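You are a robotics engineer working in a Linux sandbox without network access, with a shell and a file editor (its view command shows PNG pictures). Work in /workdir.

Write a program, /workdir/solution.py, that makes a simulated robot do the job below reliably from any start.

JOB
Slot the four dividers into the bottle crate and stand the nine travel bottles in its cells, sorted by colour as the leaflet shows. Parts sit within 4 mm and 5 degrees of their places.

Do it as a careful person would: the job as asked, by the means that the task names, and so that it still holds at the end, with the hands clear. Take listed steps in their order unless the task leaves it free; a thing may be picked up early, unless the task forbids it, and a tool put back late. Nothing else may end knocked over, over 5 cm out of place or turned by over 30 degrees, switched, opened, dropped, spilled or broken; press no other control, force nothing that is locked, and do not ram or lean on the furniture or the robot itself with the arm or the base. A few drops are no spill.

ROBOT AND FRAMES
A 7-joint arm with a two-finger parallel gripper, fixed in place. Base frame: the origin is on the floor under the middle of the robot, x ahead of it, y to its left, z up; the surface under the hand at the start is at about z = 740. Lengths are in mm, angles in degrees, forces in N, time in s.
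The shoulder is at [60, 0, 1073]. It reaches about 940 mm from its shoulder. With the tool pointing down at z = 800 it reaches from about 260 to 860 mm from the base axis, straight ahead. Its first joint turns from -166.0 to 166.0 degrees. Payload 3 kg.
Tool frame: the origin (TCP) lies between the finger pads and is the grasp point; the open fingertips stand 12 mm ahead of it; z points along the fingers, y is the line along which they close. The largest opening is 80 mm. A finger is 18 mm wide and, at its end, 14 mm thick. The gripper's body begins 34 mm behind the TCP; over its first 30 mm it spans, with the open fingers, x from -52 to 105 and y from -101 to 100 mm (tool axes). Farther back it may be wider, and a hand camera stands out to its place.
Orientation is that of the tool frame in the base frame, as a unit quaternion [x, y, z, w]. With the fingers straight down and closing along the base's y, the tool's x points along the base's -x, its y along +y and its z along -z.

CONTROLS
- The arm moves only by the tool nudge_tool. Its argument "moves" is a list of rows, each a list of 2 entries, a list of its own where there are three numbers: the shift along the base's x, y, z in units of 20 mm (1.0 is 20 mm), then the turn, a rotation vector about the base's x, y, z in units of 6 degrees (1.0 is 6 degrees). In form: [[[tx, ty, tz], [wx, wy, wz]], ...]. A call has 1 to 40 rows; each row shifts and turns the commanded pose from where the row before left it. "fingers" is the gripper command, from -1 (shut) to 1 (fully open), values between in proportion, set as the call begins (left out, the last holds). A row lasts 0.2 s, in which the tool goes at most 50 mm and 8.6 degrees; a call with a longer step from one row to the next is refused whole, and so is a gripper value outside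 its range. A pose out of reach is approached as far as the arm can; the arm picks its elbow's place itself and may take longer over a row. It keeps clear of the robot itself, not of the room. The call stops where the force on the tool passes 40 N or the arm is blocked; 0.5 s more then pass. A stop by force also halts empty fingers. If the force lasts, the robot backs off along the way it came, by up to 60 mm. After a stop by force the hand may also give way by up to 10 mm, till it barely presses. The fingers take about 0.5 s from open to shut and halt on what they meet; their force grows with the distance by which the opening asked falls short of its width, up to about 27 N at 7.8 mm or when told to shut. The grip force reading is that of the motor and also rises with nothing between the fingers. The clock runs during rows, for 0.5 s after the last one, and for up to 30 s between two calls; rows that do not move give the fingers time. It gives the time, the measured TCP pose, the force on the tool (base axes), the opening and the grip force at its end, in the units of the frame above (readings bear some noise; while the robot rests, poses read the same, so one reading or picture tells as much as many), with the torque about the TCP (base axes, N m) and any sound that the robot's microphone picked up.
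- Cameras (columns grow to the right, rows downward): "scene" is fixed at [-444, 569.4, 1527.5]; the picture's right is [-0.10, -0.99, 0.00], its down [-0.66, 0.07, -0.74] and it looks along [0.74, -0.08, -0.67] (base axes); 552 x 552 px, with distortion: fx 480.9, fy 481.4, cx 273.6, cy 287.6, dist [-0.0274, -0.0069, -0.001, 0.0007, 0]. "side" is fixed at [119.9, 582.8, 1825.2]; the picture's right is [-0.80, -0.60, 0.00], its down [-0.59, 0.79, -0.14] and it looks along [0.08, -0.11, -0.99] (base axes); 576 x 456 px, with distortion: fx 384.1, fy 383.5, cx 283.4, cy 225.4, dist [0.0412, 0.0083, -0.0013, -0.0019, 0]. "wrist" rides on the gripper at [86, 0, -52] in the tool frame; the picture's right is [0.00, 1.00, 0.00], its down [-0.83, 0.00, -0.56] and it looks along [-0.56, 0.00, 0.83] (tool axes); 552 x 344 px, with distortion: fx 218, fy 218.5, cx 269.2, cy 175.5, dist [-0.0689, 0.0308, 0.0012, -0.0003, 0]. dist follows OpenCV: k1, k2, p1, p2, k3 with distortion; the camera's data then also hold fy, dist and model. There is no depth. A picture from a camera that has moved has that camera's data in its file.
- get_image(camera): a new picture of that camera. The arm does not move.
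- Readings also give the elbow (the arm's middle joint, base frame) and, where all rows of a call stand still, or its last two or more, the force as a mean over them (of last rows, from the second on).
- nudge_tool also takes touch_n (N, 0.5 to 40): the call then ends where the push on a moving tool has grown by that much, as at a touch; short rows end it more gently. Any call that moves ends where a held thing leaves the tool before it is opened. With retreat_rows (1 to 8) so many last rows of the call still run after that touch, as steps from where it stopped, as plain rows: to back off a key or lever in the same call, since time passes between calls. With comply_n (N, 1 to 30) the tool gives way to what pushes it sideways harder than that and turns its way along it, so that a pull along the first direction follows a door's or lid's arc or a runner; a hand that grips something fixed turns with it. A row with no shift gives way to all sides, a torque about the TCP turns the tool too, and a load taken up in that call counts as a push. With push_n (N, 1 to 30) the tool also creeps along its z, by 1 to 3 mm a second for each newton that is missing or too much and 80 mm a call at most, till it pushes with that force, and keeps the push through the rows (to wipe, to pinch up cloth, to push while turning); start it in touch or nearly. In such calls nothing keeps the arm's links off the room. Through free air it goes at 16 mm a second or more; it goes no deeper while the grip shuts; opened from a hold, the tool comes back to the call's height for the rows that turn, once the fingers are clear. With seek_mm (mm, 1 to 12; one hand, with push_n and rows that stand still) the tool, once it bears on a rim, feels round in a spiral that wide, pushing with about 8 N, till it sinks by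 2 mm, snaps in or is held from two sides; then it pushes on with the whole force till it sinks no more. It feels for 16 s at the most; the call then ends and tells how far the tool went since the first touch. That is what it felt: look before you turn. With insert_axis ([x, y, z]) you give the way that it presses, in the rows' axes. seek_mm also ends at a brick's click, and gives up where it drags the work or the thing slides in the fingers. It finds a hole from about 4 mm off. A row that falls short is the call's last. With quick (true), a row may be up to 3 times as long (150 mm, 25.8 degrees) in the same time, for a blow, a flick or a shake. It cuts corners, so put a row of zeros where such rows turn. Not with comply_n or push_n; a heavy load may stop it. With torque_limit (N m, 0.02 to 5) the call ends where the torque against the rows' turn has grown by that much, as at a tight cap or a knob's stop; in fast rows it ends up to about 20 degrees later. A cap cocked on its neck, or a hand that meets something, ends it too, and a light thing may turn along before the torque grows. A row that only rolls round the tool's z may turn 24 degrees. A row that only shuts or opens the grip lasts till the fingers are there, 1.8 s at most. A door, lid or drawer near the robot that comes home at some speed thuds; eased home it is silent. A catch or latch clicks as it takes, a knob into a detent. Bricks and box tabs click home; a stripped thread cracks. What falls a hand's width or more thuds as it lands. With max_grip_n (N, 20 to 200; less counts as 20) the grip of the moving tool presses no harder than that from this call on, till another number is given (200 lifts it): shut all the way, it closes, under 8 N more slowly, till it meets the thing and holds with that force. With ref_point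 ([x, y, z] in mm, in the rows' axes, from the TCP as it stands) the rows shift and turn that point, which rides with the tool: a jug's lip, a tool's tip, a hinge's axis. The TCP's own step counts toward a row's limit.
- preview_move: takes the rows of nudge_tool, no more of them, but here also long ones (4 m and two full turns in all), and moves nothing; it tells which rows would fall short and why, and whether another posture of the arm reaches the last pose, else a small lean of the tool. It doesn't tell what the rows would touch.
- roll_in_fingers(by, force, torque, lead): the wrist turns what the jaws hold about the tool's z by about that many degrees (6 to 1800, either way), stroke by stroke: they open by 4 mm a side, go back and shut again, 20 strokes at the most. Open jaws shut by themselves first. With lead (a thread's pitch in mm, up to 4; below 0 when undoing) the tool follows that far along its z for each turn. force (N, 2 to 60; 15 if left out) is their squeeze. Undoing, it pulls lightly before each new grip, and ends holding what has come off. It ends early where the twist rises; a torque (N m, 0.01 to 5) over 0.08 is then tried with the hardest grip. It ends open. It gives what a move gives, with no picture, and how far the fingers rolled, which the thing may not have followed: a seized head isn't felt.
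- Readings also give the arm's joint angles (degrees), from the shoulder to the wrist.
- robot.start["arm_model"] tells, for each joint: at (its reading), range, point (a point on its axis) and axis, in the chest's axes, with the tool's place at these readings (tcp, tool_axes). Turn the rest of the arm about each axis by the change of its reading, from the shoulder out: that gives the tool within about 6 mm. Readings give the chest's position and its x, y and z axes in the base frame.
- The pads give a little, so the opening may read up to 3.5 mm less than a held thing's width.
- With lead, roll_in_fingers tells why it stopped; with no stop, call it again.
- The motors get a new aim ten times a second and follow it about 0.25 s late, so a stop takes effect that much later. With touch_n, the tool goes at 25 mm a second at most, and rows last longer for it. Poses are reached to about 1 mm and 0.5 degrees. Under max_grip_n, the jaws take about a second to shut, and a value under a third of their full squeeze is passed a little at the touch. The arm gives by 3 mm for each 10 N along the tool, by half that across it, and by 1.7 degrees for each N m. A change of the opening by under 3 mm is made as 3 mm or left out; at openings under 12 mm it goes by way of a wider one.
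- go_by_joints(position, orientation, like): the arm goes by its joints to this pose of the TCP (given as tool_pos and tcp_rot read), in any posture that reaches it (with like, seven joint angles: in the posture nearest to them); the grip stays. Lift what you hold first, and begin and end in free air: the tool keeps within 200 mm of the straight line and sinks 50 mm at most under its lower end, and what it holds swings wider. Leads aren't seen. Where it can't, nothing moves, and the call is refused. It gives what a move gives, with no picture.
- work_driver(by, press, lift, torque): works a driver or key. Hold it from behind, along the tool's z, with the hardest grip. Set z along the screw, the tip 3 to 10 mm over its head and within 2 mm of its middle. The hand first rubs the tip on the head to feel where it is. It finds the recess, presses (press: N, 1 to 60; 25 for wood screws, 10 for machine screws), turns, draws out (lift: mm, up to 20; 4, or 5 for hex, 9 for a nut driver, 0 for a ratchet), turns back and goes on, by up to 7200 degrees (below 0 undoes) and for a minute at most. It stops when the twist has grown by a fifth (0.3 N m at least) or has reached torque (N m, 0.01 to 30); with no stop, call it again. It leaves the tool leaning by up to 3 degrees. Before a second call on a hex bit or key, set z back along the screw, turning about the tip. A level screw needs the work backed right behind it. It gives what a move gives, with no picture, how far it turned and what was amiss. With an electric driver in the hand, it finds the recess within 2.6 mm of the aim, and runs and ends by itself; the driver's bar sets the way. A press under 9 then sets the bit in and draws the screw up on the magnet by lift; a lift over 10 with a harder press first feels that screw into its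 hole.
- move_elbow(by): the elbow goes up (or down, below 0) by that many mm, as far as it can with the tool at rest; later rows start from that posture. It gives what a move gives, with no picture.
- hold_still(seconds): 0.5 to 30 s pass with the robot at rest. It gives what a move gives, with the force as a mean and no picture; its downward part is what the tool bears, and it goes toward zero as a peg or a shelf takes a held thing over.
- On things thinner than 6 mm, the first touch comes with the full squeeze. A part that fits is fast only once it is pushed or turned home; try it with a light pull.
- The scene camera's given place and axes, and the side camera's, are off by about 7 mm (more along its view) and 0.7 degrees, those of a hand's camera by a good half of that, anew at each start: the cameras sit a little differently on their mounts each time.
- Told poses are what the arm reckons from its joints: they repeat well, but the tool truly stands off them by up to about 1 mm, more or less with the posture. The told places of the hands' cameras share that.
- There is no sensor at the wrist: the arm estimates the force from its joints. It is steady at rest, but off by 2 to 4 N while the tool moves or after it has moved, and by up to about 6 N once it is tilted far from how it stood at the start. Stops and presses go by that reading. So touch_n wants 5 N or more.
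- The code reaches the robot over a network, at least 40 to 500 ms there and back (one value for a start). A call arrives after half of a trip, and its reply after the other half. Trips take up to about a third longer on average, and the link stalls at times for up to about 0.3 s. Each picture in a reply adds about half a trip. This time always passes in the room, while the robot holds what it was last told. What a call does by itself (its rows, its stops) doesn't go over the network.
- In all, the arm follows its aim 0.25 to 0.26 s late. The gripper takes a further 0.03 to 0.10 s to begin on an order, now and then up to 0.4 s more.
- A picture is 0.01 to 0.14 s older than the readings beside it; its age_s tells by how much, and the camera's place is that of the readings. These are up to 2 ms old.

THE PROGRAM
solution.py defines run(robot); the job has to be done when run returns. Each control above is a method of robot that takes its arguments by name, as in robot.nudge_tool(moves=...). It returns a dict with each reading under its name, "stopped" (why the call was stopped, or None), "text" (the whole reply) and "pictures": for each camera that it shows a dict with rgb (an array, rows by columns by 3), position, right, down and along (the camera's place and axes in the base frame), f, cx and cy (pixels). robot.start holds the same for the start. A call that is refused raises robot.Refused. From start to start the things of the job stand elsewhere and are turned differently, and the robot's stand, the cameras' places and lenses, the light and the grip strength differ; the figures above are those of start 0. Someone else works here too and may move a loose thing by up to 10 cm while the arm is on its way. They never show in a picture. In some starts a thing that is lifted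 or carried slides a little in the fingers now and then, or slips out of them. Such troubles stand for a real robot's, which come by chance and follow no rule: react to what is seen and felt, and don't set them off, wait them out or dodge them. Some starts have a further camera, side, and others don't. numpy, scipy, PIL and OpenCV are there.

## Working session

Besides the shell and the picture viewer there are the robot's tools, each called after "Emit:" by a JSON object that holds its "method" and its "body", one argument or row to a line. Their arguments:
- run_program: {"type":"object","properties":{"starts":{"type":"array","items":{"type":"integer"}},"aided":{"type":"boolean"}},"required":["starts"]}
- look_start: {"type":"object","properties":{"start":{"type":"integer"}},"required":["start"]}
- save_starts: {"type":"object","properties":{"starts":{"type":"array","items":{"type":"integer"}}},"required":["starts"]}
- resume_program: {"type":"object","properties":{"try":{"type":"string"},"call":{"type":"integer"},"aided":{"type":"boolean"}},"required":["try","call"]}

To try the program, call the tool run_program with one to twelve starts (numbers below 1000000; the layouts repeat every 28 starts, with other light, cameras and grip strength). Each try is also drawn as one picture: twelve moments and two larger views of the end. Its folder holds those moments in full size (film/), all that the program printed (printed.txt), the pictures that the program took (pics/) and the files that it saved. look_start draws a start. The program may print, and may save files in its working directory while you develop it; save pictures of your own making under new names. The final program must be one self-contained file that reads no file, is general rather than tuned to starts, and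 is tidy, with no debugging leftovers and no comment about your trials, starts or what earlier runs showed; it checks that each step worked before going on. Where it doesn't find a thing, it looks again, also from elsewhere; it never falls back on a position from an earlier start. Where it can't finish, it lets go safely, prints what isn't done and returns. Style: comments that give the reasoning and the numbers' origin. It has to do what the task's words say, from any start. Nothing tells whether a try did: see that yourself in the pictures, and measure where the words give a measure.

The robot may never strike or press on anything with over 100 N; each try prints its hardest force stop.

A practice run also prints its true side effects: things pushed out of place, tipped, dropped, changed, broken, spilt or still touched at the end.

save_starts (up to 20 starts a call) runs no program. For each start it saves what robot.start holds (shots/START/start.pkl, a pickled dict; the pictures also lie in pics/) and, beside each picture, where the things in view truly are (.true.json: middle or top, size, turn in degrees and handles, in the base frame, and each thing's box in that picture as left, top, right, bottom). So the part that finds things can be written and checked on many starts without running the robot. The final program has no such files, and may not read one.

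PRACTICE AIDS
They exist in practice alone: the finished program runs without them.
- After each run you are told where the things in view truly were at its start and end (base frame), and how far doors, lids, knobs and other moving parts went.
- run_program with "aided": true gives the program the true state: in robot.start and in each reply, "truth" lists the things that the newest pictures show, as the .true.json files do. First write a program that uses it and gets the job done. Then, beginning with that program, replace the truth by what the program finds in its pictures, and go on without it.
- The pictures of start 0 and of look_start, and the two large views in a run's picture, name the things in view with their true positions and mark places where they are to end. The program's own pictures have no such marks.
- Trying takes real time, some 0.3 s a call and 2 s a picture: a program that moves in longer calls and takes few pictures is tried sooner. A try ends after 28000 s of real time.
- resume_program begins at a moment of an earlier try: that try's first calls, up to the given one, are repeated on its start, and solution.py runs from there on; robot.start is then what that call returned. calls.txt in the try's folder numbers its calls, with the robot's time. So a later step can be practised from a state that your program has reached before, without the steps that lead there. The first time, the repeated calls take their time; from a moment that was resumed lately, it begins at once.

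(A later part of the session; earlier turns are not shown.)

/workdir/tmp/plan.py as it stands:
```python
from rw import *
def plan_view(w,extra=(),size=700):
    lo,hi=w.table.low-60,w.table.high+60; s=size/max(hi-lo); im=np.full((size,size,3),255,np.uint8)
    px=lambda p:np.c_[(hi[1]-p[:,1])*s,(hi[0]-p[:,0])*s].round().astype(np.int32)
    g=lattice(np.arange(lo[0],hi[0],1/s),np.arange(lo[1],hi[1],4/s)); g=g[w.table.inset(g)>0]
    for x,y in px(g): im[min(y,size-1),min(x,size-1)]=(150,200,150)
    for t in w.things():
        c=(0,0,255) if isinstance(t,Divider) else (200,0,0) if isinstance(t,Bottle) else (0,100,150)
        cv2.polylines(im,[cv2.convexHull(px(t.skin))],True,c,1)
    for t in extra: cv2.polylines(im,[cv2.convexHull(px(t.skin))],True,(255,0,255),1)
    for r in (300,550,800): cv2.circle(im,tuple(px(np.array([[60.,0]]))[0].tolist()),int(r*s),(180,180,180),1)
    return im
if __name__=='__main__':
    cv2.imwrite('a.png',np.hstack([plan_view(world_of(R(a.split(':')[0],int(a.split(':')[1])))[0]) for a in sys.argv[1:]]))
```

Emit:
{"method": "run_program", "body": {
  "starts": [514,515,516,517,518,519,520,521,522,523,524,525],
  "aided": true
}}

```text
start 514: the program ran to its end; ended at 1684 s after 793 calls; force stops 0; side effects: none; picture: runs/042_start514/film.png
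truly, at the start (base frame, mm): long divider middle [130.0, 708.0, 783.0], turned -44.0 degrees; short divider middle [43.0, 617.0, 783.0], turned -44.0 degrees; long divider middle [116.0, 636.0, 783.0], turned -44.0 degrees; short divider middle [29.0, 544.0, 783.0], turned -44.0 degrees; pink travel bottle middle [489.0, 203.0, 814.0], turned 134.0 degrees; pink travel bottle middle [331.0, 187.0, 814.0], turned 91.0 degrees; pink travel bottle middle [564.0, 226.0, 814.0], turned -122.0 degrees; teal travel bottle middle [486.0, 288.0, 814.0], turned 60.0 degrees; teal travel bottle middle [583.0, 117.0, 814.0], turned 62.0 degrees; teal travel bottle middle [426.0, 115.0, 814.0], turned -47.0 degrees; orange travel bottle middle [492.0, 78.0, 814.0], turned 110.0 degrees; orange travel bottle middle [584.0, 311.0, 806.0], turned -64.0 degrees; orange travel bottle middle [413.0, 204.0, 814.0], turned -29.0 degrees; parts board middle [79.0, 626.0, 751.0], turned -44.0 degrees; bottle crate middle [286.0, 385.0, 767.0], turned -45.0 degrees
truly, at the end (base frame, mm): long divider middle [271.0, 372.0, 784.0], turned 135.0 degrees; short divider middle [308.0, 364.0, 784.0], turned -135.0 degrees; long divider middle [301.0, 400.0, 784.0], turned 135.0 degrees; short divider middle [265.0, 407.0, 784.0], turned 45.0 degrees; pink travel bottle middle [243.0, 429.0, 815.0], turned -44.0 degrees; pink travel bottle middle [273.0, 457.0, 815.0], turned 136.0 degrees; pink travel bottle middle [216.0, 400.0, 815.0], turned -46.0 degrees; teal travel bottle middle [258.0, 357.0, 815.0], turned -43.0 degrees; teal travel bottle middle [287.0, 387.0, 815.0], turned 136.0 degrees; teal travel bottle middle [314.0, 415.0, 815.0], turned 136.0 degrees; orange travel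 bottle middle [358.0, 371.0, 815.0], turned -44.0 degrees; orange travel bottle middle [330.0, 343.0, 815.0], turned 135.0 degrees; orange travel bottle middle [302.0, 314.0, 815.0], turned 133.0 degrees; bottle crate middle [286.0, 385.0, 767.0], turned -45.0 degrees; leaflet middle [584.0, 550.0, 873.0], turned -54.0 degrees; parts board middle [76.0, 622.0, 751.0], turned -43.0 degrees

start 515: the program ran to its end; ended at 754 s after 416 calls; force stops 0; side effects: none; picture: runs/042_start515/film.png
truly, at the start (base frame, mm): long divider middle [818.0, -79.0, 783.0], turned -148.0 degrees; short divider middle [751.0, 28.0, 783.0], turned -148.0 degrees; long divider middle [751.0, -48.0, 783.0], turned -148.0 degrees; short divider middle [684.0, 59.0, 783.0], turned -148.0 degrees; pink travel bottle middle [296.0, -487.0, 814.0], turned -155.0 degrees; pink travel bottle middle [304.0, -344.0, 814.0], turned 150.0 degrees; pink travel bottle middle [301.0, -595.0, 814.0], turned 51.0 degrees; teal travel bottle middle [397.0, -471.0, 814.0], turned -139.0 degrees; teal travel bottle middle [208.0, -532.0, 814.0], turned -143.0 degrees; teal travel bottle middle [235.0, -449.0, 814.0], turned -97.0 degrees; orange travel bottle middle [171.0, -416.0, 814.0], turned -34.0 degrees; orange travel bottle middle [335.0, -534.0, 814.0], turned -144.0 degrees; orange travel bottle middle [331.0, -407.0, 814.0], turned -144.0 degrees; parts board middle [750.0, -9.0, 751.0], turned -148.0 degrees; bottle crate middle [491.0, -251.0, 767.0], turned -135.0 degrees
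truly, at the end (base frame, mm): long divider middle [506.0, -265.0, 784.0], turned 45.0 degrees; short divider middle [470.0, -272.0, 784.0], turned 135.0 degrees; long divider middle [477.0, -237.0, 784.0], turned 45.0 degrees; short divider middle [513.0, -229.0, 784.0], turned 135.0 degrees; pink travel bottle middle [535.0, -208.0, 815.0], turned 45.0 degrees; pink travel bottle middle [507.0, -179.0, 815.0], turned -136.0 degrees; pink travel bottle middle [563.0, -237.0, 815.0], turned 44.0 degrees; teal travel bottle middle [465.0, -223.0, 815.0], turned 46.0 degrees; teal travel bottle middle [521.0, -279.0, 815.0], turned 45.0 degrees; teal travel bottle middle [492.0, -250.0, 815.0], turned 46.0 degrees; orange travel bottle middle [449.0, -295.0, 815.0], turned 43.0 degrees; orange travel bottle middle [476.0, -323.0, 815.0], turned 45.0 degrees; orange travel bottle middle [420.0, -267.0, 815.0], turned 46.0 degrees; bottle crate middle [491.0, -251.0, 767.0], turned -135.0 degrees; leaflet middle [702.0, -482.0, 873.0], turned -145.0 degrees

start 516: the program ran to its end; ended at 832 s after 428 calls; force stops 0; side effects: none; picture: runs/042_start516/film.png
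truly, at the start (base frame, mm): long divider middle [506.0, 527.0, 783.0], turned -84.0 degrees; short divider middle [381.0, 513.0, 783.0], turned -84.0 degrees; long divider middle [449.0, 480.0, 783.0], turned -84.0 degrees; short divider middle [323.0, 467.0, 783.0], turned -84.0 degrees; pink travel bottle middle [362.0, -84.0, 814.0], turned -89.0 degrees; pink travel bottle middle [296.0, 41.0, 814.0], turned 140.0 degrees; pink travel bottle middle [581.0, -146.0, 806.0], turned 112.0 degrees; teal travel bottle middle [522.0, 47.0, 814.0], turned 161.0 degrees; teal travel bottle middle [454.0, -136.0, 814.0], turned -124.0 degrees; teal travel bottle middle [309.0, -77.0, 814.0], turned -93.0 degrees; orange travel bottle middle [309.0, -165.0, 814.0], turned -92.0 degrees; orange travel bottle middle [515.0, -33.0, 814.0], turned 119.0 degrees; orange travel bottle middle [389.0, 40.0, 814.0], turned -75.0 degrees; parts board middle [401.0, -77.0, 744.0], turned -90.0 degrees
truly, at the end (base frame, mm): long divider middle [405.0, 220.0, 784.0], turned -90.0 degrees; short divider middle [425.0, 251.0, 784.0], turned -180.0 degrees; long divider middle [445.0, 220.0, 784.0], turned -90.0 degrees; short divider middle [426.0, 190.0, 784.0], turned -180.0 degrees; pink travel bottle middle [466.0, 281.0, 815.0], turned 91.0 degrees; pink travel bottle middle [424.0, 281.0, 815.0], turned -90.0 degrees; pink travel bottle middle [384.0, 281.0, 815.0], turned 90.0 degrees; teal travel bottle middle [385.0, 220.0, 815.0], turned 87.0 degrees; teal travel bottle middle [466.0, 220.0, 815.0], turned -92.0 degrees; teal travel bottle middle [426.0, 221.0, 815.0], turned 89.0 degrees; orange travel bottle middle [384.0, 160.0, 815.0], turned -90.0 degrees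; orange travel bottle middle [425.0, 158.0, 815.0], turned -88.0 degrees; orange travel bottle middle [465.0, 159.0, 815.0], turned -91.0 degrees; bottle crate middle [425.0, 220.0, 767.0], turned -90.0 degrees; parts board middle [414.0, 497.0, 751.0], turned -84.0 degrees; leaflet middle [789.0, 286.0, 873.0], turned -80.0 degrees

start 517: the program ran to its end; ended at 727 s after 417 calls; force stops 0; side effects: none; picture: runs/042_start517/film.png
truly, at the start (base frame, mm): long divider middle [211.0, 797.0, 783.0], turned -40.0 degrees; short divider middle [131.0, 700.0, 783.0], turned -40.0 degrees; long divider middle [203.0, 724.0, 783.0], turned -40.0 degrees; short divider middle [122.0, 626.0, 783.0], turned -40.0 degrees; pink travel bottle middle [548.0, 257.0, 814.0], turned -168.0 degrees; pink travel bottle middle [434.0, 258.0, 814.0], turned -110.0 degrees; pink travel bottle middle [719.0, 274.0, 814.0], turned -124.0 degrees; teal travel bottle middle [596.0, 410.0, 814.0], turned -45.0 degrees; teal travel bottle middle [627.0, 203.0, 814.0], turned -29.0 degrees; teal travel bottle middle [493.0, 197.0, 814.0], turned -151.0 degrees; orange travel bottle middle [540.0, 143.0, 814.0], turned -94.0 degrees; orange travel bottle middle [659.0, 317.0, 814.0], turned 21.0 degrees; orange travel bottle middle [510.0, 319.0, 814.0], turned -48.0 degrees; parts board middle [166.0, 711.0, 751.0], turned -40.0 degrees; bottle crate middle [357.0, 456.0, 767.0], turned -45.0 degrees
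truly, at the end (base frame, mm): long divider middle [371.0, 470.0, 784.0], turned 135.0 degrees; short divider middle [336.0, 478.0, 784.0], turned -135.0 degrees; long divider middle [343.0, 442.0, 784.0], turned 135.0 degrees; short divider middle [378.0, 434.0, 784.0], turned -135.0 degrees; pink travel bottle middle [314.0, 499.0, 815.0], turned 135.0 degrees; pink travel bottle middle [343.0, 528.0, 815.0], turned 134.0 degrees; pink travel bottle middle [286.0, 472.0, 815.0], turned 135.0 degrees; teal travel bottle middle [328.0, 429.0, 815.0], turned 135.0 degrees; teal travel bottle middle [385.0, 485.0, 815.0], turned 136.0 degrees; teal travel bottle middle [357.0, 458.0, 815.0], turned 134.0 degrees; orange travel bottle middle [371.0, 384.0, 815.0], turned 133.0 degrees; orange travel bottle middle [428.0, 441.0, 815.0], turned -44.0 degrees; orange travel bottle middle [401.0, 413.0, 815.0], turned 134.0 degrees; bottle crate middle [357.0, 456.0, 767.0], turned -45.0 degrees; leaflet middle [598.0, 692.0, 873.0], turned -55.0 degrees; parts board middle [165.0, 710.0, 751.0], turned -40.0 degrees

start 518: the program ran to its end; ended at 904 s after 456 calls; force stops 0; side effects: none; picture: runs/042_start518/film.png
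truly, at the start (base frame, mm): long divider middle [294.0, 743.0, 783.0], turned -47.0 degrees; short divider middle [202.0, 656.0, 783.0], turned -47.0 degrees; long divider middle [276.0, 671.0, 783.0], turned -47.0 degrees; short divider middle [184.0, 585.0, 783.0], turned -47.0 degrees; pink travel bottle middle [602.0, 235.0, 814.0], turned 140.0 degrees; pink travel bottle middle [500.0, 288.0, 814.0], turned -173.0 degrees; pink travel bottle middle [735.0, 209.0, 814.0], turned 62.0 degrees; teal travel bottle middle [620.0, 337.0, 814.0], turned 131.0 degrees; teal travel bottle middle [663.0, 259.0, 814.0], turned 116.0 degrees; teal travel bottle middle [568.0, 186.0, 814.0], turned -47.0 degrees; orange travel bottle middle [627.0, 156.0, 814.0], turned 48.0 degrees; orange travel bottle middle [770.0, 430.0, 765.0], turned 42.0 degrees; orange travel bottle middle [571.0, 313.0, 814.0], turned -54.0 degrees; parts board middle [633.0, 251.0, 744.0], turned -45.0 degrees
truly, at the end (base frame, mm): long divider middle [442.0, 470.0, 784.0], turned 135.0 degrees; short divider middle [449.0, 435.0, 784.0], turned -135.0 degrees; long divider middle [413.0, 442.0, 784.0], turned 135.0 degrees; short divider middle [406.0, 478.0, 784.0], turned -134.0 degrees; pink travel bottle middle [383.0, 498.0, 815.0], turned -45.0 degrees; pink travel bottle middle [356.0, 471.0, 815.0], turned 139.0 degrees; pink travel bottle middle [413.0, 529.0, 815.0], turned 133.0 degrees; teal travel bottle middle [428.0, 457.0, 815.0], turned -45.0 degrees; teal travel bottle middle [457.0, 485.0, 815.0], turned -43.0 degrees; teal travel bottle middle [400.0, 429.0, 815.0], turned 137.0 degrees; orange travel bottle middle [500.0, 442.0, 815.0], turned -42.0 degrees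; orange travel bottle middle [471.0, 413.0, 815.0], turned 135.0 degrees; orange travel bottle middle [444.0, 385.0, 815.0], turned 137.0 degrees; bottle crate middle [428.0, 456.0, 767.0], turned -45.0 degrees; leaflet middle [613.0, 722.0, 873.0], turned -45.0 degrees; parts board middle [236.0, 661.0, 751.0], turned -46.0 degrees

start 519: the program ran to its end; ended at 1246 s after 556 calls; force stops 0; side effects: none; picture: runs/042_start519/film.png
truly, at the start (base frame, mm): long divider middle [555.0, 482.0, 783.0], turned -87.0 degrees; short divider middle [429.0, 476.0, 783.0], turned -87.0 degrees; long divider middle [495.0, 439.0, 783.0], turned -87.0 degrees; short divider middle [368.0, 434.0, 783.0], turned -87.0 degrees; pink travel bottle middle [417.0, -112.0, 814.0], turned -76.0 degrees; pink travel bottle middle [294.0, -55.0, 814.0], turned -32.0 degrees; pink travel bottle middle [644.0, -177.0, 765.0], turned -172.0 degrees; teal travel bottle middle [596.0, 15.0, 755.0], turned 97.0 degrees; teal travel bottle middle [398.0, -186.0, 814.0], turned 12.0 degrees; teal travel bottle middle [326.0, -125.0, 814.0], turned -84.0 degrees; orange travel bottle middle [339.0, -213.0, 814.0], turned -83.0 degrees; orange travel bottle middle [489.0, -141.0, 814.0], turned 166.0 degrees; orange travel bottle middle [443.0, -1.0, 814.0], turned 114.0 degrees; leaflet middle [756.0, 65.0, 873.0], turned -85.0 degrees; bottle crate middle [425.0, 170.0, 767.0], turned -90.0 degrees; parts board middle [417.0, -112.0, 744.0], turned -82.0 degrees
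truly, at the end (base frame, mm): long divider middle [445.0, 171.0, 784.0], turned -90.0 degrees; short divider middle [426.0, 201.0, 784.0], turned -180.0 degrees; long divider middle [405.0, 170.0, 784.0], turned -90.0 degrees; short divider middle [425.0, 140.0, 784.0], turned 180.0 degrees; pink travel bottle middle [465.0, 232.0, 815.0], turned -89.0 degrees; pink travel bottle middle [385.0, 230.0, 815.0], turned -90.0 degrees; pink travel bottle middle [424.0, 231.0, 815.0], turned 91.0 degrees; teal travel bottle middle [424.0, 171.0, 815.0], turned -88.0 degrees; teal travel bottle middle [465.0, 171.0, 815.0], turned 90.0 degrees; teal travel bottle middle [386.0, 170.0, 815.0], turned 90.0 degrees; orange travel bottle middle [465.0, 110.0, 815.0], turned 87.0 degrees; orange travel bottle middle [425.0, 110.0, 815.0], turned -91.0 degrees; orange travel bottle middle [384.0, 110.0, 815.0], turned -90.0 degrees; bottle crate middle [425.0, 170.0, 767.0], turned -90.0 degrees; leaflet middle [756.0, 65.0, 873.0], turned -85.0 degrees; parts board middle [461.0, 457.0, 751.0], turned -88.0 degrees

start 520: the program ran to its end; ended at 1180 s after 561 calls; force stops 0; side effects: none; picture: runs/042_start520/film.png
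truly, at the start (base frame, mm): long divider middle [72.0, 816.0, 783.0], turned -28.0 degrees; short divider middle [14.0, 704.0, 783.0], turned -28.0 degrees; long divider middle [79.0, 743.0, 783.0], turned -28.0 degrees; short divider middle [21.0, 630.0, 783.0], turned -28.0 degrees; pink travel bottle middle [491.0, 251.0, 814.0], turned -39.0 degrees; pink travel bottle middle [374.0, 282.0, 814.0], turned 155.0 degrees; pink travel bottle middle [705.0, 321.0, 755.0], turned -39.0 degrees; teal travel bottle middle [488.0, 566.0, 755.0], turned -46.0 degrees; teal travel bottle middle [595.0, 228.0, 814.0], turned -97.0 degrees; teal travel bottle middle [440.0, 205.0, 814.0], turned 151.0 degrees; orange travel bottle middle [506.0, 155.0, 814.0], turned -14.0 degrees; orange travel bottle middle [628.0, 461.0, 755.0], turned -51.0 degrees; orange travel bottle middle [381.0, 384.0, 797.0], turned -132.0 degrees; parts board middle [491.0, 251.0, 744.0], turned -45.0 degrees; bottle crate middle [286.0, 456.0, 767.0], turned -45.0 degrees
truly, at the end (base frame, mm): long divider middle [300.0, 470.0, 784.0], turned -45.0 degrees; short divider middle [308.0, 434.0, 784.0], turned -135.0 degrees; long divider middle [272.0, 442.0, 784.0], turned -45.0 degrees; short divider middle [264.0, 478.0, 784.0], turned -135.0 degrees; pink travel bottle middle [215.0, 471.0, 815.0], turned 135.0 degrees; pink travel bottle middle [271.0, 528.0, 815.0], turned 137.0 degrees; pink travel bottle middle [243.0, 499.0, 815.0], turned 135.0 degrees; teal travel bottle middle [287.0, 457.0, 815.0], turned 136.0 degrees; teal travel bottle middle [315.0, 486.0, 815.0], turned 136.0 degrees; teal travel bottle middle [258.0, 428.0, 815.0], turned 137.0 degrees; orange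 travel bottle middle [358.0, 441.0, 815.0], turned 133.0 degrees; orange travel bottle middle [330.0, 413.0, 815.0], turned 133.0 degrees; orange travel bottle middle [302.0, 384.0, 815.0], turned -44.0 degrees; bottle crate middle [286.0, 456.0, 767.0], turned -45.0 degrees; leaflet middle [483.0, 770.0, 873.0], turned -34.0 degrees; parts board middle [491.0, 251.0, 744.0], turned -45.0 degrees

start 521: the program ran to its end; ended at 923 s after 482 calls; force stops 0; side effects: none; picture: runs/042_start521/film.png
truly, at the start (base frame, mm): long divider middle [580.0, 533.0, 783.0], turned -93.0 degrees; short divider middle [454.0, 539.0, 783.0], turned -93.0 degrees; long divider middle [516.0, 496.0, 783.0], turned -93.0 degrees; short divider middle [390.0, 502.0, 783.0], turned -93.0 degrees; pink travel bottle middle [493.0, -135.0, 814.0], turned 116.0 degrees; pink travel bottle middle [392.0, 1.0, 814.0], turned 69.0 degrees; pink travel bottle middle [584.0, -205.0, 814.0], turned -87.0 degrees; teal travel bottle middle [596.0, -8.0, 814.0], turned 129.0 degrees; teal travel bottle middle [459.0, -208.0, 814.0], turned -90.0 degrees; teal travel bottle middle [384.0, -118.0, 814.0], turned 20.0 degrees; orange travel bottle middle [388.0, -204.0, 814.0], turned 138.0 degrees; orange travel bottle middle [716.0, -215.0, 755.0], turned 88.0 degrees; orange travel bottle middle [485.0, -33.0, 814.0], turned -97.0 degrees; parts board middle [484.0, 518.0, 751.0], turned -93.0 degrees; bottle crate middle [475.0, 170.0, 767.0], turned -90.0 degrees
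truly, at the end (base frame, mm): long divider middle [495.0, 170.0, 784.0], turned -90.0 degrees; short divider middle [475.0, 139.0, 784.0], turned -180.0 degrees; long divider middle [455.0, 170.0, 784.0], turned -90.0 degrees; short divider middle [475.0, 200.0, 784.0], turned -180.0 degrees; pink travel bottle middle [435.0, 231.0, 815.0], turned 89.0 degrees; pink travel bottle middle [475.0, 231.0, 815.0], turned 91.0 degrees; pink travel bottle middle [516.0, 231.0, 815.0], turned -92.0 degrees; teal travel bottle middle [436.0, 171.0, 815.0], turned 90.0 degrees; teal travel bottle middle [476.0, 171.0, 815.0], turned 90.0 degrees; teal travel bottle middle [515.0, 169.0, 815.0], turned 88.0 degrees; orange travel bottle middle [516.0, 109.0, 815.0], turned -88.0 degrees; orange travel bottle middle [476.0, 110.0, 815.0], turned -91.0 degrees; orange travel bottle middle [436.0, 109.0, 815.0], turned 92.0 degrees; bottle crate middle [475.0, 170.0, 767.0], turned -90.0 degrees; leaflet middle [779.0, 224.0, 873.0], turned -93.0 degrees; parts board middle [488.0, -121.0, 744.0], turned -88.0 degrees

start 522: the program ran to its end; ended at 2135 s after 1114 calls; force stops 0; side effects: none; picture: runs/042_start522/film.png
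truly, at the start (base frame, mm): long divider middle [153.0, 788.0, 783.0], turned -43.0 degrees; short divider middle [67.0, 695.0, 783.0], turned -43.0 degrees; long divider middle [140.0, 715.0, 783.0], turned -43.0 degrees; short divider middle [54.0, 623.0, 783.0], turned -43.0 degrees; pink travel bottle middle [485.0, 313.0, 814.0], turned -42.0 degrees; pink travel bottle middle [249.0, 361.0, 755.0], turned 34.0 degrees; pink travel bottle middle [575.0, 452.0, 806.0], turned 149.0 degrees; teal travel bottle middle [464.0, 575.0, 755.0], turned -126.0 degrees; teal travel bottle middle [544.0, 247.0, 814.0], turned -57.0 degrees; teal travel bottle middle [447.0, 262.0, 814.0], turned 142.0 degrees; orange travel bottle middle [501.0, 187.0, 814.0], turned 30.0 degrees; orange travel bottle middle [574.0, 335.0, 814.0], turned -141.0 degrees; orange travel bottle middle [426.0, 378.0, 814.0], turned -57.0 degrees; parts board middle [485.0, 313.0, 744.0], turned -48.0 degrees
truly, at the end (base frame, mm): long divider middle [300.0, 540.0, 784.0], turned -45.0 degrees; short divider middle [264.0, 548.0, 784.0], turned 45.0 degrees; long divider middle [272.0, 512.0, 784.0], turned -45.0 degrees; short divider middle [307.0, 505.0, 784.0], turned -135.0 degrees; pink travel bottle middle [214.0, 542.0, 815.0], turned 135.0 degrees; pink travel bottle middle [242.0, 570.0, 815.0], turned 136.0 degrees; pink travel bottle middle [271.0, 598.0, 815.0], turned -46.0 degrees; teal travel bottle middle [284.0, 526.0, 815.0], turned 136.0 degrees; teal travel bottle middle [257.0, 498.0, 815.0], turned 137.0 degrees; teal travel bottle middle [315.0, 555.0, 815.0], turned -44.0 degrees; orange travel bottle middle [357.0, 512.0, 815.0], turned -44.0 degrees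; orange travel bottle middle [300.0, 454.0, 815.0], turned -46.0 degrees; orange travel bottle middle [330.0, 483.0, 815.0], turned -43.0 degrees; bottle crate middle [286.0, 526.0, 767.0], turned -45.0 degrees; leaflet middle [475.0, 790.0, 873.0], turned -45.0 degrees; parts board middle [73.0, 709.0, 751.0], turned -36.0 degrees

start 523: the program ran to its end; ended at 1484 s after 761 calls; force stops 0; side effects: none; picture: runs/042_start523/film.png
truly, at the start (base frame, mm): long divider middle [737.0, 417.0, 783.0], turned -96.0 degrees; short divider middle [612.0, 430.0, 783.0], turned -96.0 degrees; long divider middle [672.0, 383.0, 783.0], turned -96.0 degrees; short divider middle [546.0, 396.0, 783.0], turned -96.0 degrees; pink travel bottle middle [614.0, -209.0, 814.0], turned -88.0 degrees; pink travel bottle middle [545.0, -90.0, 814.0], turned -171.0 degrees; pink travel bottle middle [815.0, -178.0, 755.0], turned 90.0 degrees; teal travel bottle middle [723.0, -108.0, 814.0], turned 59.0 degrees; teal travel bottle middle [615.0, -289.0, 814.0], turned 97.0 degrees; teal travel bottle middle [540.0, -180.0, 814.0], turned -149.0 degrees; orange travel bottle middle [550.0, -251.0, 814.0], turned -20.0 degrees; orange travel bottle middle [680.0, -234.0, 814.0], turned -100.0 degrees; orange travel bottle middle [649.0, -139.0, 814.0], turned -6.0 degrees; parts board middle [614.0, -209.0, 744.0], turned -94.0 degrees
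truly, at the end (base frame, mm): long divider middle [645.0, 70.0, 784.0], turned 90.0 degrees; short divider middle [624.0, 40.0, 784.0], turned 0.0 degrees; long divider middle [605.0, 70.0, 784.0], turned 90.0 degrees; short divider middle [625.0, 101.0, 784.0], turned 180.0 degrees; pink travel bottle middle [666.0, 132.0, 815.0], turned 90.0 degrees; pink travel bottle middle [584.0, 132.0, 815.0], turned 90.0 degrees; pink travel bottle middle [625.0, 132.0, 815.0], turned 90.0 degrees; teal travel bottle middle [586.0, 71.0, 815.0], turned -90.0 degrees; teal travel bottle middle [666.0, 71.0, 815.0], turned -90.0 degrees; teal travel bottle middle [625.0, 71.0, 815.0], turned 91.0 degrees; orange travel bottle middle [626.0, 9.0, 815.0], turned -91.0 degrees; orange travel bottle middle [666.0, 9.0, 815.0], turned 90.0 degrees; orange travel bottle middle [586.0, 10.0, 815.0], turned -88.0 degrees; bottle crate middle [625.0, 70.0, 767.0], turned -90.0 degrees; leaflet middle [932.0, 60.0, 873.0], turned -97.0 degrees; parts board middle [614.0, -209.0, 744.0], turned -94.0 degrees

start 524: the program ran to its end; ended at 1062 s after 516 calls; force stops 0; side effects: none; picture: runs/042_start524/film.png
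truly, at the start (base frame, mm): long divider middle [123.0, 795.0, 783.0], turned -60.0 degrees; short divider middle [13.0, 732.0, 783.0], turned -60.0 degrees; long divider middle [89.0, 729.0, 783.0], turned -60.0 degrees; short divider middle [-21.0, 667.0, 783.0], turned -60.0 degrees; pink travel bottle middle [497.0, 260.0, 814.0], turned 166.0 degrees; pink travel bottle middle [307.0, 305.0, 755.0], turned -97.0 degrees; pink travel bottle middle [631.0, 325.0, 814.0], turned 103.0 degrees; teal travel bottle middle [404.0, 395.0, 792.0], turned -123.0 degrees; teal travel bottle middle [628.0, 254.0, 814.0], turned 152.0 degrees; teal travel bottle middle [443.0, 202.0, 814.0], turned 16.0 degrees; orange travel bottle middle [532.0, 186.0, 814.0], turned 152.0 degrees; orange travel bottle middle [564.0, 358.0, 814.0], turned 70.0 degrees; orange travel bottle middle [432.0, 321.0, 814.0], turned -1.0 degrees; parts board middle [537.0, 273.0, 744.0], turned -33.0 degrees
truly, at the end (base frame, mm): long divider middle [301.0, 471.0, 784.0], turned 135.0 degrees; short divider middle [307.0, 436.0, 784.0], turned -135.0 degrees; long divider middle [272.0, 443.0, 784.0], turned -45.0 degrees; short divider middle [265.0, 478.0, 784.0], turned -135.0 degrees; pink travel bottle middle [271.0, 528.0, 815.0], turned 136.0 degrees; pink travel bottle middle [242.0, 499.0, 815.0], turned -45.0 degrees; pink travel bottle middle [213.0, 472.0, 815.0], turned 136.0 degrees; teal travel bottle middle [285.0, 458.0, 815.0], turned -46.0 degrees; teal travel bottle middle [314.0, 487.0, 815.0], turned -47.0 degrees; teal travel bottle middle [258.0, 428.0, 815.0], turned 136.0 degrees; orange travel bottle middle [357.0, 442.0, 815.0], turned -44.0 degrees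; orange travel bottle middle [330.0, 414.0, 815.0], turned -44.0 degrees; orange travel bottle middle [300.0, 386.0, 815.0], turned 135.0 degrees; bottle crate middle [286.0, 457.0, 767.0], turned -45.0 degrees; leaflet middle [558.0, 690.0, 873.0], turned -50.0 degrees

start 525: the program ran to its end; ended at 815 s after 468 calls; force stops 0; side effects: none; picture: runs/042_start525/film.png
truly, at the start (base frame, mm): long divider middle [182.0, 823.0, 783.0], turned -29.0 degrees; short divider middle [119.0, 713.0, 783.0], turned -29.0 degrees; long divider middle [186.0, 749.0, 783.0], turned -29.0 degrees; short divider middle [124.0, 639.0, 783.0], turned -29.0 degrees; pink travel bottle middle [528.0, 232.0, 814.0], turned 48.0 degrees; pink travel bottle middle [428.0, 254.0, 814.0], turned -108.0 degrees; pink travel bottle middle [703.0, 252.0, 814.0], turned 23.0 degrees; teal travel bottle middle [633.0, 452.0, 755.0], turned 136.0 degrees; teal travel bottle middle [647.0, 202.0, 814.0], turned 42.0 degrees; teal travel bottle middle [490.0, 169.0, 814.0], turned -45.0 degrees; orange travel bottle middle [555.0, 110.0, 814.0], turned -44.0 degrees; orange travel bottle middle [581.0, 297.0, 814.0], turned -169.0 degrees; orange travel bottle middle [476.0, 323.0, 814.0], turned 171.0 degrees; parts board middle [552.0, 237.0, 744.0], turned -42.0 degrees; bottle crate middle [357.0, 456.0, 767.0], turned -45.0 degrees
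truly, at the end (base frame, mm): long divider middle [343.0, 442.0, 784.0], turned 135.0 degrees; short divider middle [336.0, 478.0, 784.0], turned -135.0 degrees; long divider middle [372.0, 470.0, 784.0], turned 135.0 degrees; short divider middle [378.0, 435.0, 784.0], turned -135.0 degrees; pink travel bottle middle [343.0, 528.0, 815.0], turned -48.0 degrees; pink travel bottle middle [315.0, 499.0, 815.0], turned 135.0 degrees; pink travel bottle middle [285.0, 470.0, 815.0], turned 136.0 degrees; teal travel bottle middle [356.0, 457.0, 815.0], turned -45.0 degrees; teal travel bottle middle [385.0, 485.0, 815.0], turned -48.0 degrees; teal travel bottle middle [329.0, 429.0, 815.0], turned 135.0 degrees; orange travel bottle middle [428.0, 441.0, 815.0], turned 131.0 degrees; orange travel bottle middle [370.0, 385.0, 815.0], turned 134.0 degrees; orange travel bottle middle [399.0, 414.0, 815.0], turned 135.0 degrees; bottle crate middle [357.0, 456.0, 767.0], turned -45.0 degrees; parts board middle [552.0, 237.0, 744.0], turned -42.0 degrees
```

```bash
cd /workdir; python3 tmp/sm.py 042 | cut -c1-500
```

```text
042_start514 <v21> l1 ! l-1 s1 !!go 
     c130[SLIP.] <v71 short90> s1 s_E(t90) s-1(t89) p1 p-1 p0 t1 t-1 t0x !!go 
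     c420[SLIP.] <v143 t90> NOMOVE <v158 t91> NOMOVE <v173 t90> t~(t90) ! <v190 t91> o1 o-1 o0 NOMOVE <v225 t90> o*x t_(t89) o-1x t*(t90) t0x END 2818s | off 1.3 yaw 1.9
042_start515 <v21> l1 ! l-1 s1 s-1 p1 p-1 p0 t1 t-1 t0x o1 o-1 o0x END 551s | off 1.7 yaw 1.3
042_start516 <v21> l1 l-1 s1 ! s-1 p1 p-1 p0 t1 t-1 t0d28 o1 o-1 o0x END 614s | off 1.3 yaw 1.8
042_start517 <v21> l1 l-1 s1 s-1 p1 p-1 p0 t1 t-1 t0x o1 o-1 o0x END 555s | off 1.7 yaw 1.8
042_start518 <v21 o92> l1 l-1 s1 s-1 p1 p-1 p0 t1 t-1 t0x o1 o-1 o_(t91) o*(t90) o0x END 681s | off 2.2 yaw 3.6
042_start519 <v20 p91t92> t_(t91) l1 l-1 s1 s-1 p1 p-1 p_(t91) 
     c266[a pink bottle GONE.] <v96 t90p91> p_(t90) p*(t93) p0 t1 t-1xd4 t*(t90) t0x o1 o-1 o0x END 887s | off 1.5 yaw 2.0
042_start520 <v18 p91t91o91o43> o*(t43) t_(t90) t*(t91) l1 l-1 s1 s-1 p1 p-1 p_(t90) p*(t93) p0 t1 t-1 t0x o1 o-1 o_(t90) o*(t90) o0x END 813s | off 1.4 yaw 2.3
042_start521 <v21 o91> l1 l-1 s1 ! s-1 p1 p-1 p0 t1 t-1 slid(c311 -5,4,r2,-0) t0x o1 o-1 o_(t90) o*(t90) o0x END 657s | off 1.7 yaw 2.1
042_start522 <v18 p92t91> p_(t91) t~(t91) ! <v37 p92t90> t_(t90) l1 l-1 s1 !!go 
     c203[SLIP.] <v74 p91t91short81> s1 s~(t81) ! <v97 p91t91short81> s_E(t81) ! s-1(t89) ! slid(c347 -0,-0,r8,-0) ! slid(c358 -0,-8,r8,-0) 
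     c360[the arm fell short.] <v129 p91t91> ! p1 p-1 p*(t90) p0 t1 
     c532!! stopped in row 4: the held thing left the tool [] 
     c532[SLIP.] <v176 t91> t1 t-1 
     c593!! stopped in row 6: the held thing left the tool [] 
     c593[SLIP.] <v196 t91t91> t*(t90) t-1 !!go 
     c656[SLIP.] <v215 t92t91> t*(t91) t-1 t*(t91) t0x o1 
     c790!! stopped in row 6: the held thing left the tool [] 
     c790[SLIP.] <v252 o95> o1 slid(c828 -1,0,r-0,-4) slid(c832 -1,0,r-0,5) o-1 !!go 
     c853[SLIP.] <v273 o95o90> o*(t90) !!go 
     c895[SLIP.] <v287 o95o91> o_(t95) o*(t92) 
     c951[a orange bottle GONE.] <v306 o91o91> o*(t91) 
     c983[a orange bottle GONE.] <v320 o90o91> o*(t90) o-1 o*(t89) o0x END 1630s | off 1.3 yaw 1.8
042_start523 <v18 p91> l1 l-1 s1 !!go 
     c127[SLIP.] <v52 p91short98> s_E(t97) s1 s-1(t89) p1 !!go 
     c257[SLIP.] <v91 p90p92t91o96> p_(t91) p1 p*(t90) p-1 p_(t90) p*(t91) p0 slid(c437 2,8,r-0,1) t1 t-1 t_(t91) t*(t90) t0x 
     c553!! stopped in row 4: the held thing left the tool [] 
     c553[SLIP.] <v165 o97t91> t_(t90) t*(t90) t0x o1 o-1 o*(t96) o0x END 1064s | off 1.6 yaw 1.7
042_start524 <v21 p91t51> t*(t50) p_(t91) p*(t90) l1 ! l-1 s1 s-1 p1 p-1 
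     c278!! stopped in row 6: the held thing left the tool [] 
     c278[SLIP.] <v97> p-1 p0 t1 t-1 t0x o1 o-1 o0x END 774s | off 1.6 yaw 2.6
042_start525 <v21 t90> t_(t90) t*(t90) l1 l-1 s1 s-1 p1 p-1 p0 t1 t-1 t0x o1 o-1 o0x END 651s | off 1.8 yaw 2.5
```

```bash
cd /workdir && cat > tmp/a55.py <<'E'
import glob,re,numpy as np
A=[]
for f in sorted(glob.glob('/workdir/runs/0[234]*/trace.txt')):
    last={}
    for l in open(f):
        m=re.search(r"CELL \('(\w+)', (-?\d)\) \((\S+),(\S+)\) yaw (\S+) true\((\S+),(\S+)\) yaw (\S+)",l)
        if m: last.setdefault((m[1],m[2]),[]).append([float(x) for x in m.groups()[2:]])
    for k,v in last.items(): A.append((f.split('/')[-2],k,v[0],v[-1]))
F=np.array([a[2] for a in A]); Z=np.array([a[3] for a in A])
print(len(A))
for N,X in (('first',F),('last',Z)):
    print(N,'true yaw hist',np.bincount(np.abs(X[:,5]).round().astype(int)),'meas-true sd',np.std(X[:,2]-X[:,5]).round(2),'max',np.abs(X[:,2]-X[:,5]).max(),'off',np.bincount((np.hypot(X[:,3],X[:,4])*2).astype(int)))
for a in A:
    if abs(a[3][5])>=4 or abs(a[3][2])>3.4: print(a)
E
python3 tmp/a55.py; grep -n "SEATED\|IN_PLACE" src/35_fit.py; grep -n "class Bottle" -A28 src/20_shapes.py
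```

```text
377
first true yaw hist [106 179  74  16   2] meas-true sd 0.6 max 2.5 off [ 62  65 185  34  21   5   0   0   5]
last true yaw hist [106 174  78  17   2] meas-true sd 0.6 max 2.2 off [ 63  66 188  34  21   5]
('042_start518', ('pink', '-1'), [0.2, -0.1, 3.5, -0.5, -0.3, 4.0], [-0.2, -0.1, 2.2, -0.5, -0.3, 4.0])
('042_start518', ('orange', '1'), [0.1, 0.7, 2.3, -0.2, 1.0, 3.0], [-0.1, 1.1, 3.6, -0.2, 1.0, 3.0])
('042_start525', ('orange', '1'), [-0.7, -0.8, -3.3, -0.2, -0.4, -4.0], [-0.1, -0.4, -2.5, -0.2, -0.4, -4.0])
9:IN_PLACE = (3, 3, 4, 1.5, 1.5, 4)
10:SEATED = (3, 3, 0.3, 0.2, 0.2, 4)
272:class Bottle(Thing):
273-    """A bottle; its frame lies in its middle, x along its width and z toward the cap."""
274-
275-    HALF, WIDTH, THICKNESS, SHOULDER = 66.5, 52.0, 30.0, 42.7
276-    PROFILE = ((0.83, -HALF), (0.975, 4 - HALF), (0.975, SHOULDER), (0.945, 58.5), (0.87, 66.2))   # scale and z
277-    HAZE = 0.8
278-    LABEL = (19.3, 11.5, -47.0, 27.0)    # x and y of its upright edges, its foot and its top
279-    SKIN = np.vstack([oblong(*ring) for ring in PROFILE])
280-    SPINE = lattice([0], [0], (0, 30, -30))
281-    STANDING = HALF
282-    foot = lattice(both(20), [0], [-HALF])
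283-    parts = (Convex(np.vstack([oblong(*ring, 16) for ring in ((1, -HALF), (1, HALF - 10), (0.9, HALF))])),)
284-
285-    def __init__(self, frame, colour):
286-        super().__init__(frame)
287-        self.kind = self.colour = colour
288-        self.name = f"{colour} bottle"
289-
290-    def edges(self, eye, spacing):
291-        points, directions = outline_of(self.SKIN, eye, spacing)
292-        body, cap = points[:, 2] < self.SHOULDER - 2, points[:, 2] > self.SHOULDER + 2
293-        result = [(points[cap], directions[cap], "neutral")]
294-        if self.colour == "orange":     # the others have no label that is paler than their body
295-            half, depth, foot, top = self.LABEL
296-            body &= (np.abs(points[:, 0]) > half + 1) | (points[:, 2] < foot - 3) | (points[:, 2] > top + 3)
297-            for x, y in lattice(both(half), both(depth)):
298-                if unit(eye[:2] - (x, y)) @ unit(np.array([x / 3, y])) > 0.1:
299-                    line = [(x, y, foot), (x, y, top)][::1 if x * y > 0 else -1]
300-                    result.append((*along_line(line, spacing), self.colour))
```

```bash
cd /workdir && grep -n "MOVE\|surveyed\|! nudge" runs/042_start514/trace.txt | sed -n '16,40p' | cut -c1-190; cd tmp; python3 plan.py 042_start514:143 042_start514:190
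```

```text
210: 674  837 c451 surveyed to v143 {} [ 14.  36.  58.  80. 102.] table 739.9 boards 2 True [('teal', 90)]
211:1137  837 c451 NOMOVE ('teal', 0)
214:1170  903 c482 surveyed to v158 {} [ 14.  36.  58.  80. 102.] table 739.9 boards 2 True [('teal', 91)]
215:1627  903 c482 NOMOVE ('teal', 0)
218:1658  968 c513 surveyed to v173 {} [ 14.  36.  58.  80. 102.] table 739.9 boards 2 True [('teal', 90)]
219:1788  968 c513 MOVE ('orange', 1) teal [359. 279. 755.] tilt 90 grip [-3. 30. 30.] w 0 open 0 lean 0/0 -> None [340. 256. 755.] tilt 90 d0
224:1805 1023 c523    ! nudge_tool stopped in row 1: TOUCH [] [337.1, 257.4, 781.1] [-2.7, -0.2, -1.5] [-0.12, -0.21, 0.04] 0.0
226:1838 1062 c556 surveyed to v190 {} [ 14.  36.  58.  80. 102.] table 739.9 boards 2 True [('teal', 91)]
227:1984 1062 c556 MOVE ('orange', 1) orange [492.  79. 814.] tilt 0 grip [ 0.  0. 44.] w 30 open 48 lean 0/0 -> ('orange', 1) [357. 372. 816.] tilt 0 d0
250:2147 1146 c585 MOVE ('orange', -1) orange [412. 205. 814.] tilt 0 grip [ 0.  0. 44.] w 30 open 48 lean 0/0 -> ('orange', -1) [301. 314. 816.] tilt 0 d0
267:2309 1229 c609 MOVE ('orange', 0) orange [583. 313. 806.] tilt 0 grip [ 0.  0. 44.] w 52 open 69 lean 0/0 -> ('orange', 0) [329. 343. 816.] tilt 0 d0
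284:2532 1311 c633 NOMOVE ('teal', 0)
287:2564 1375 c664 surveyed to v225 {} [ 14.  36.  58.  80. 102.] table 739.9 boards 2 True [('teal', 90)]
288:2650 1375 c664 MOVE ('teal', 0) orange [300. 315. 815.] tilt 0 grip [ 0.  0. 44.] w 48 open 57 lean 0/0 -> None [440. 440. 808.] tilt 0 d1
296:2692 1448 c684 MOVE ('orange', -1) teal [342. 256. 754.] tilt 89 grip [-2.  9. 44.] w 52 open 60 lean 8/0 -> None [600.   0. 756.] tilt 89 d1
304:2722 1511 c704 MOVE ('orange', -1) orange [440. 442. 806.] tilt 0 grip [ 0.  0. 44.] w 48 open 66 lean 0/0 -> ('orange', -1) [300. 315. 816.] tilt 0 d0
321:2749 1560 c728 MOVE ('teal', 0) teal [601.   3. 754.] tilt 90 grip [ 0.  4. 38.] w 52 open 70 lean 45/45 -> None [600.   0. 808.] tilt 0 d1
329:2780 1611 c754 MOVE ('teal', 0) teal [599.  -0. 806.] tilt 0 grip [ 0.  0. 54.] w 48 open 66 lean 0/0 -> ('teal', 0) [285. 386. 816.] tilt 0 d0
```

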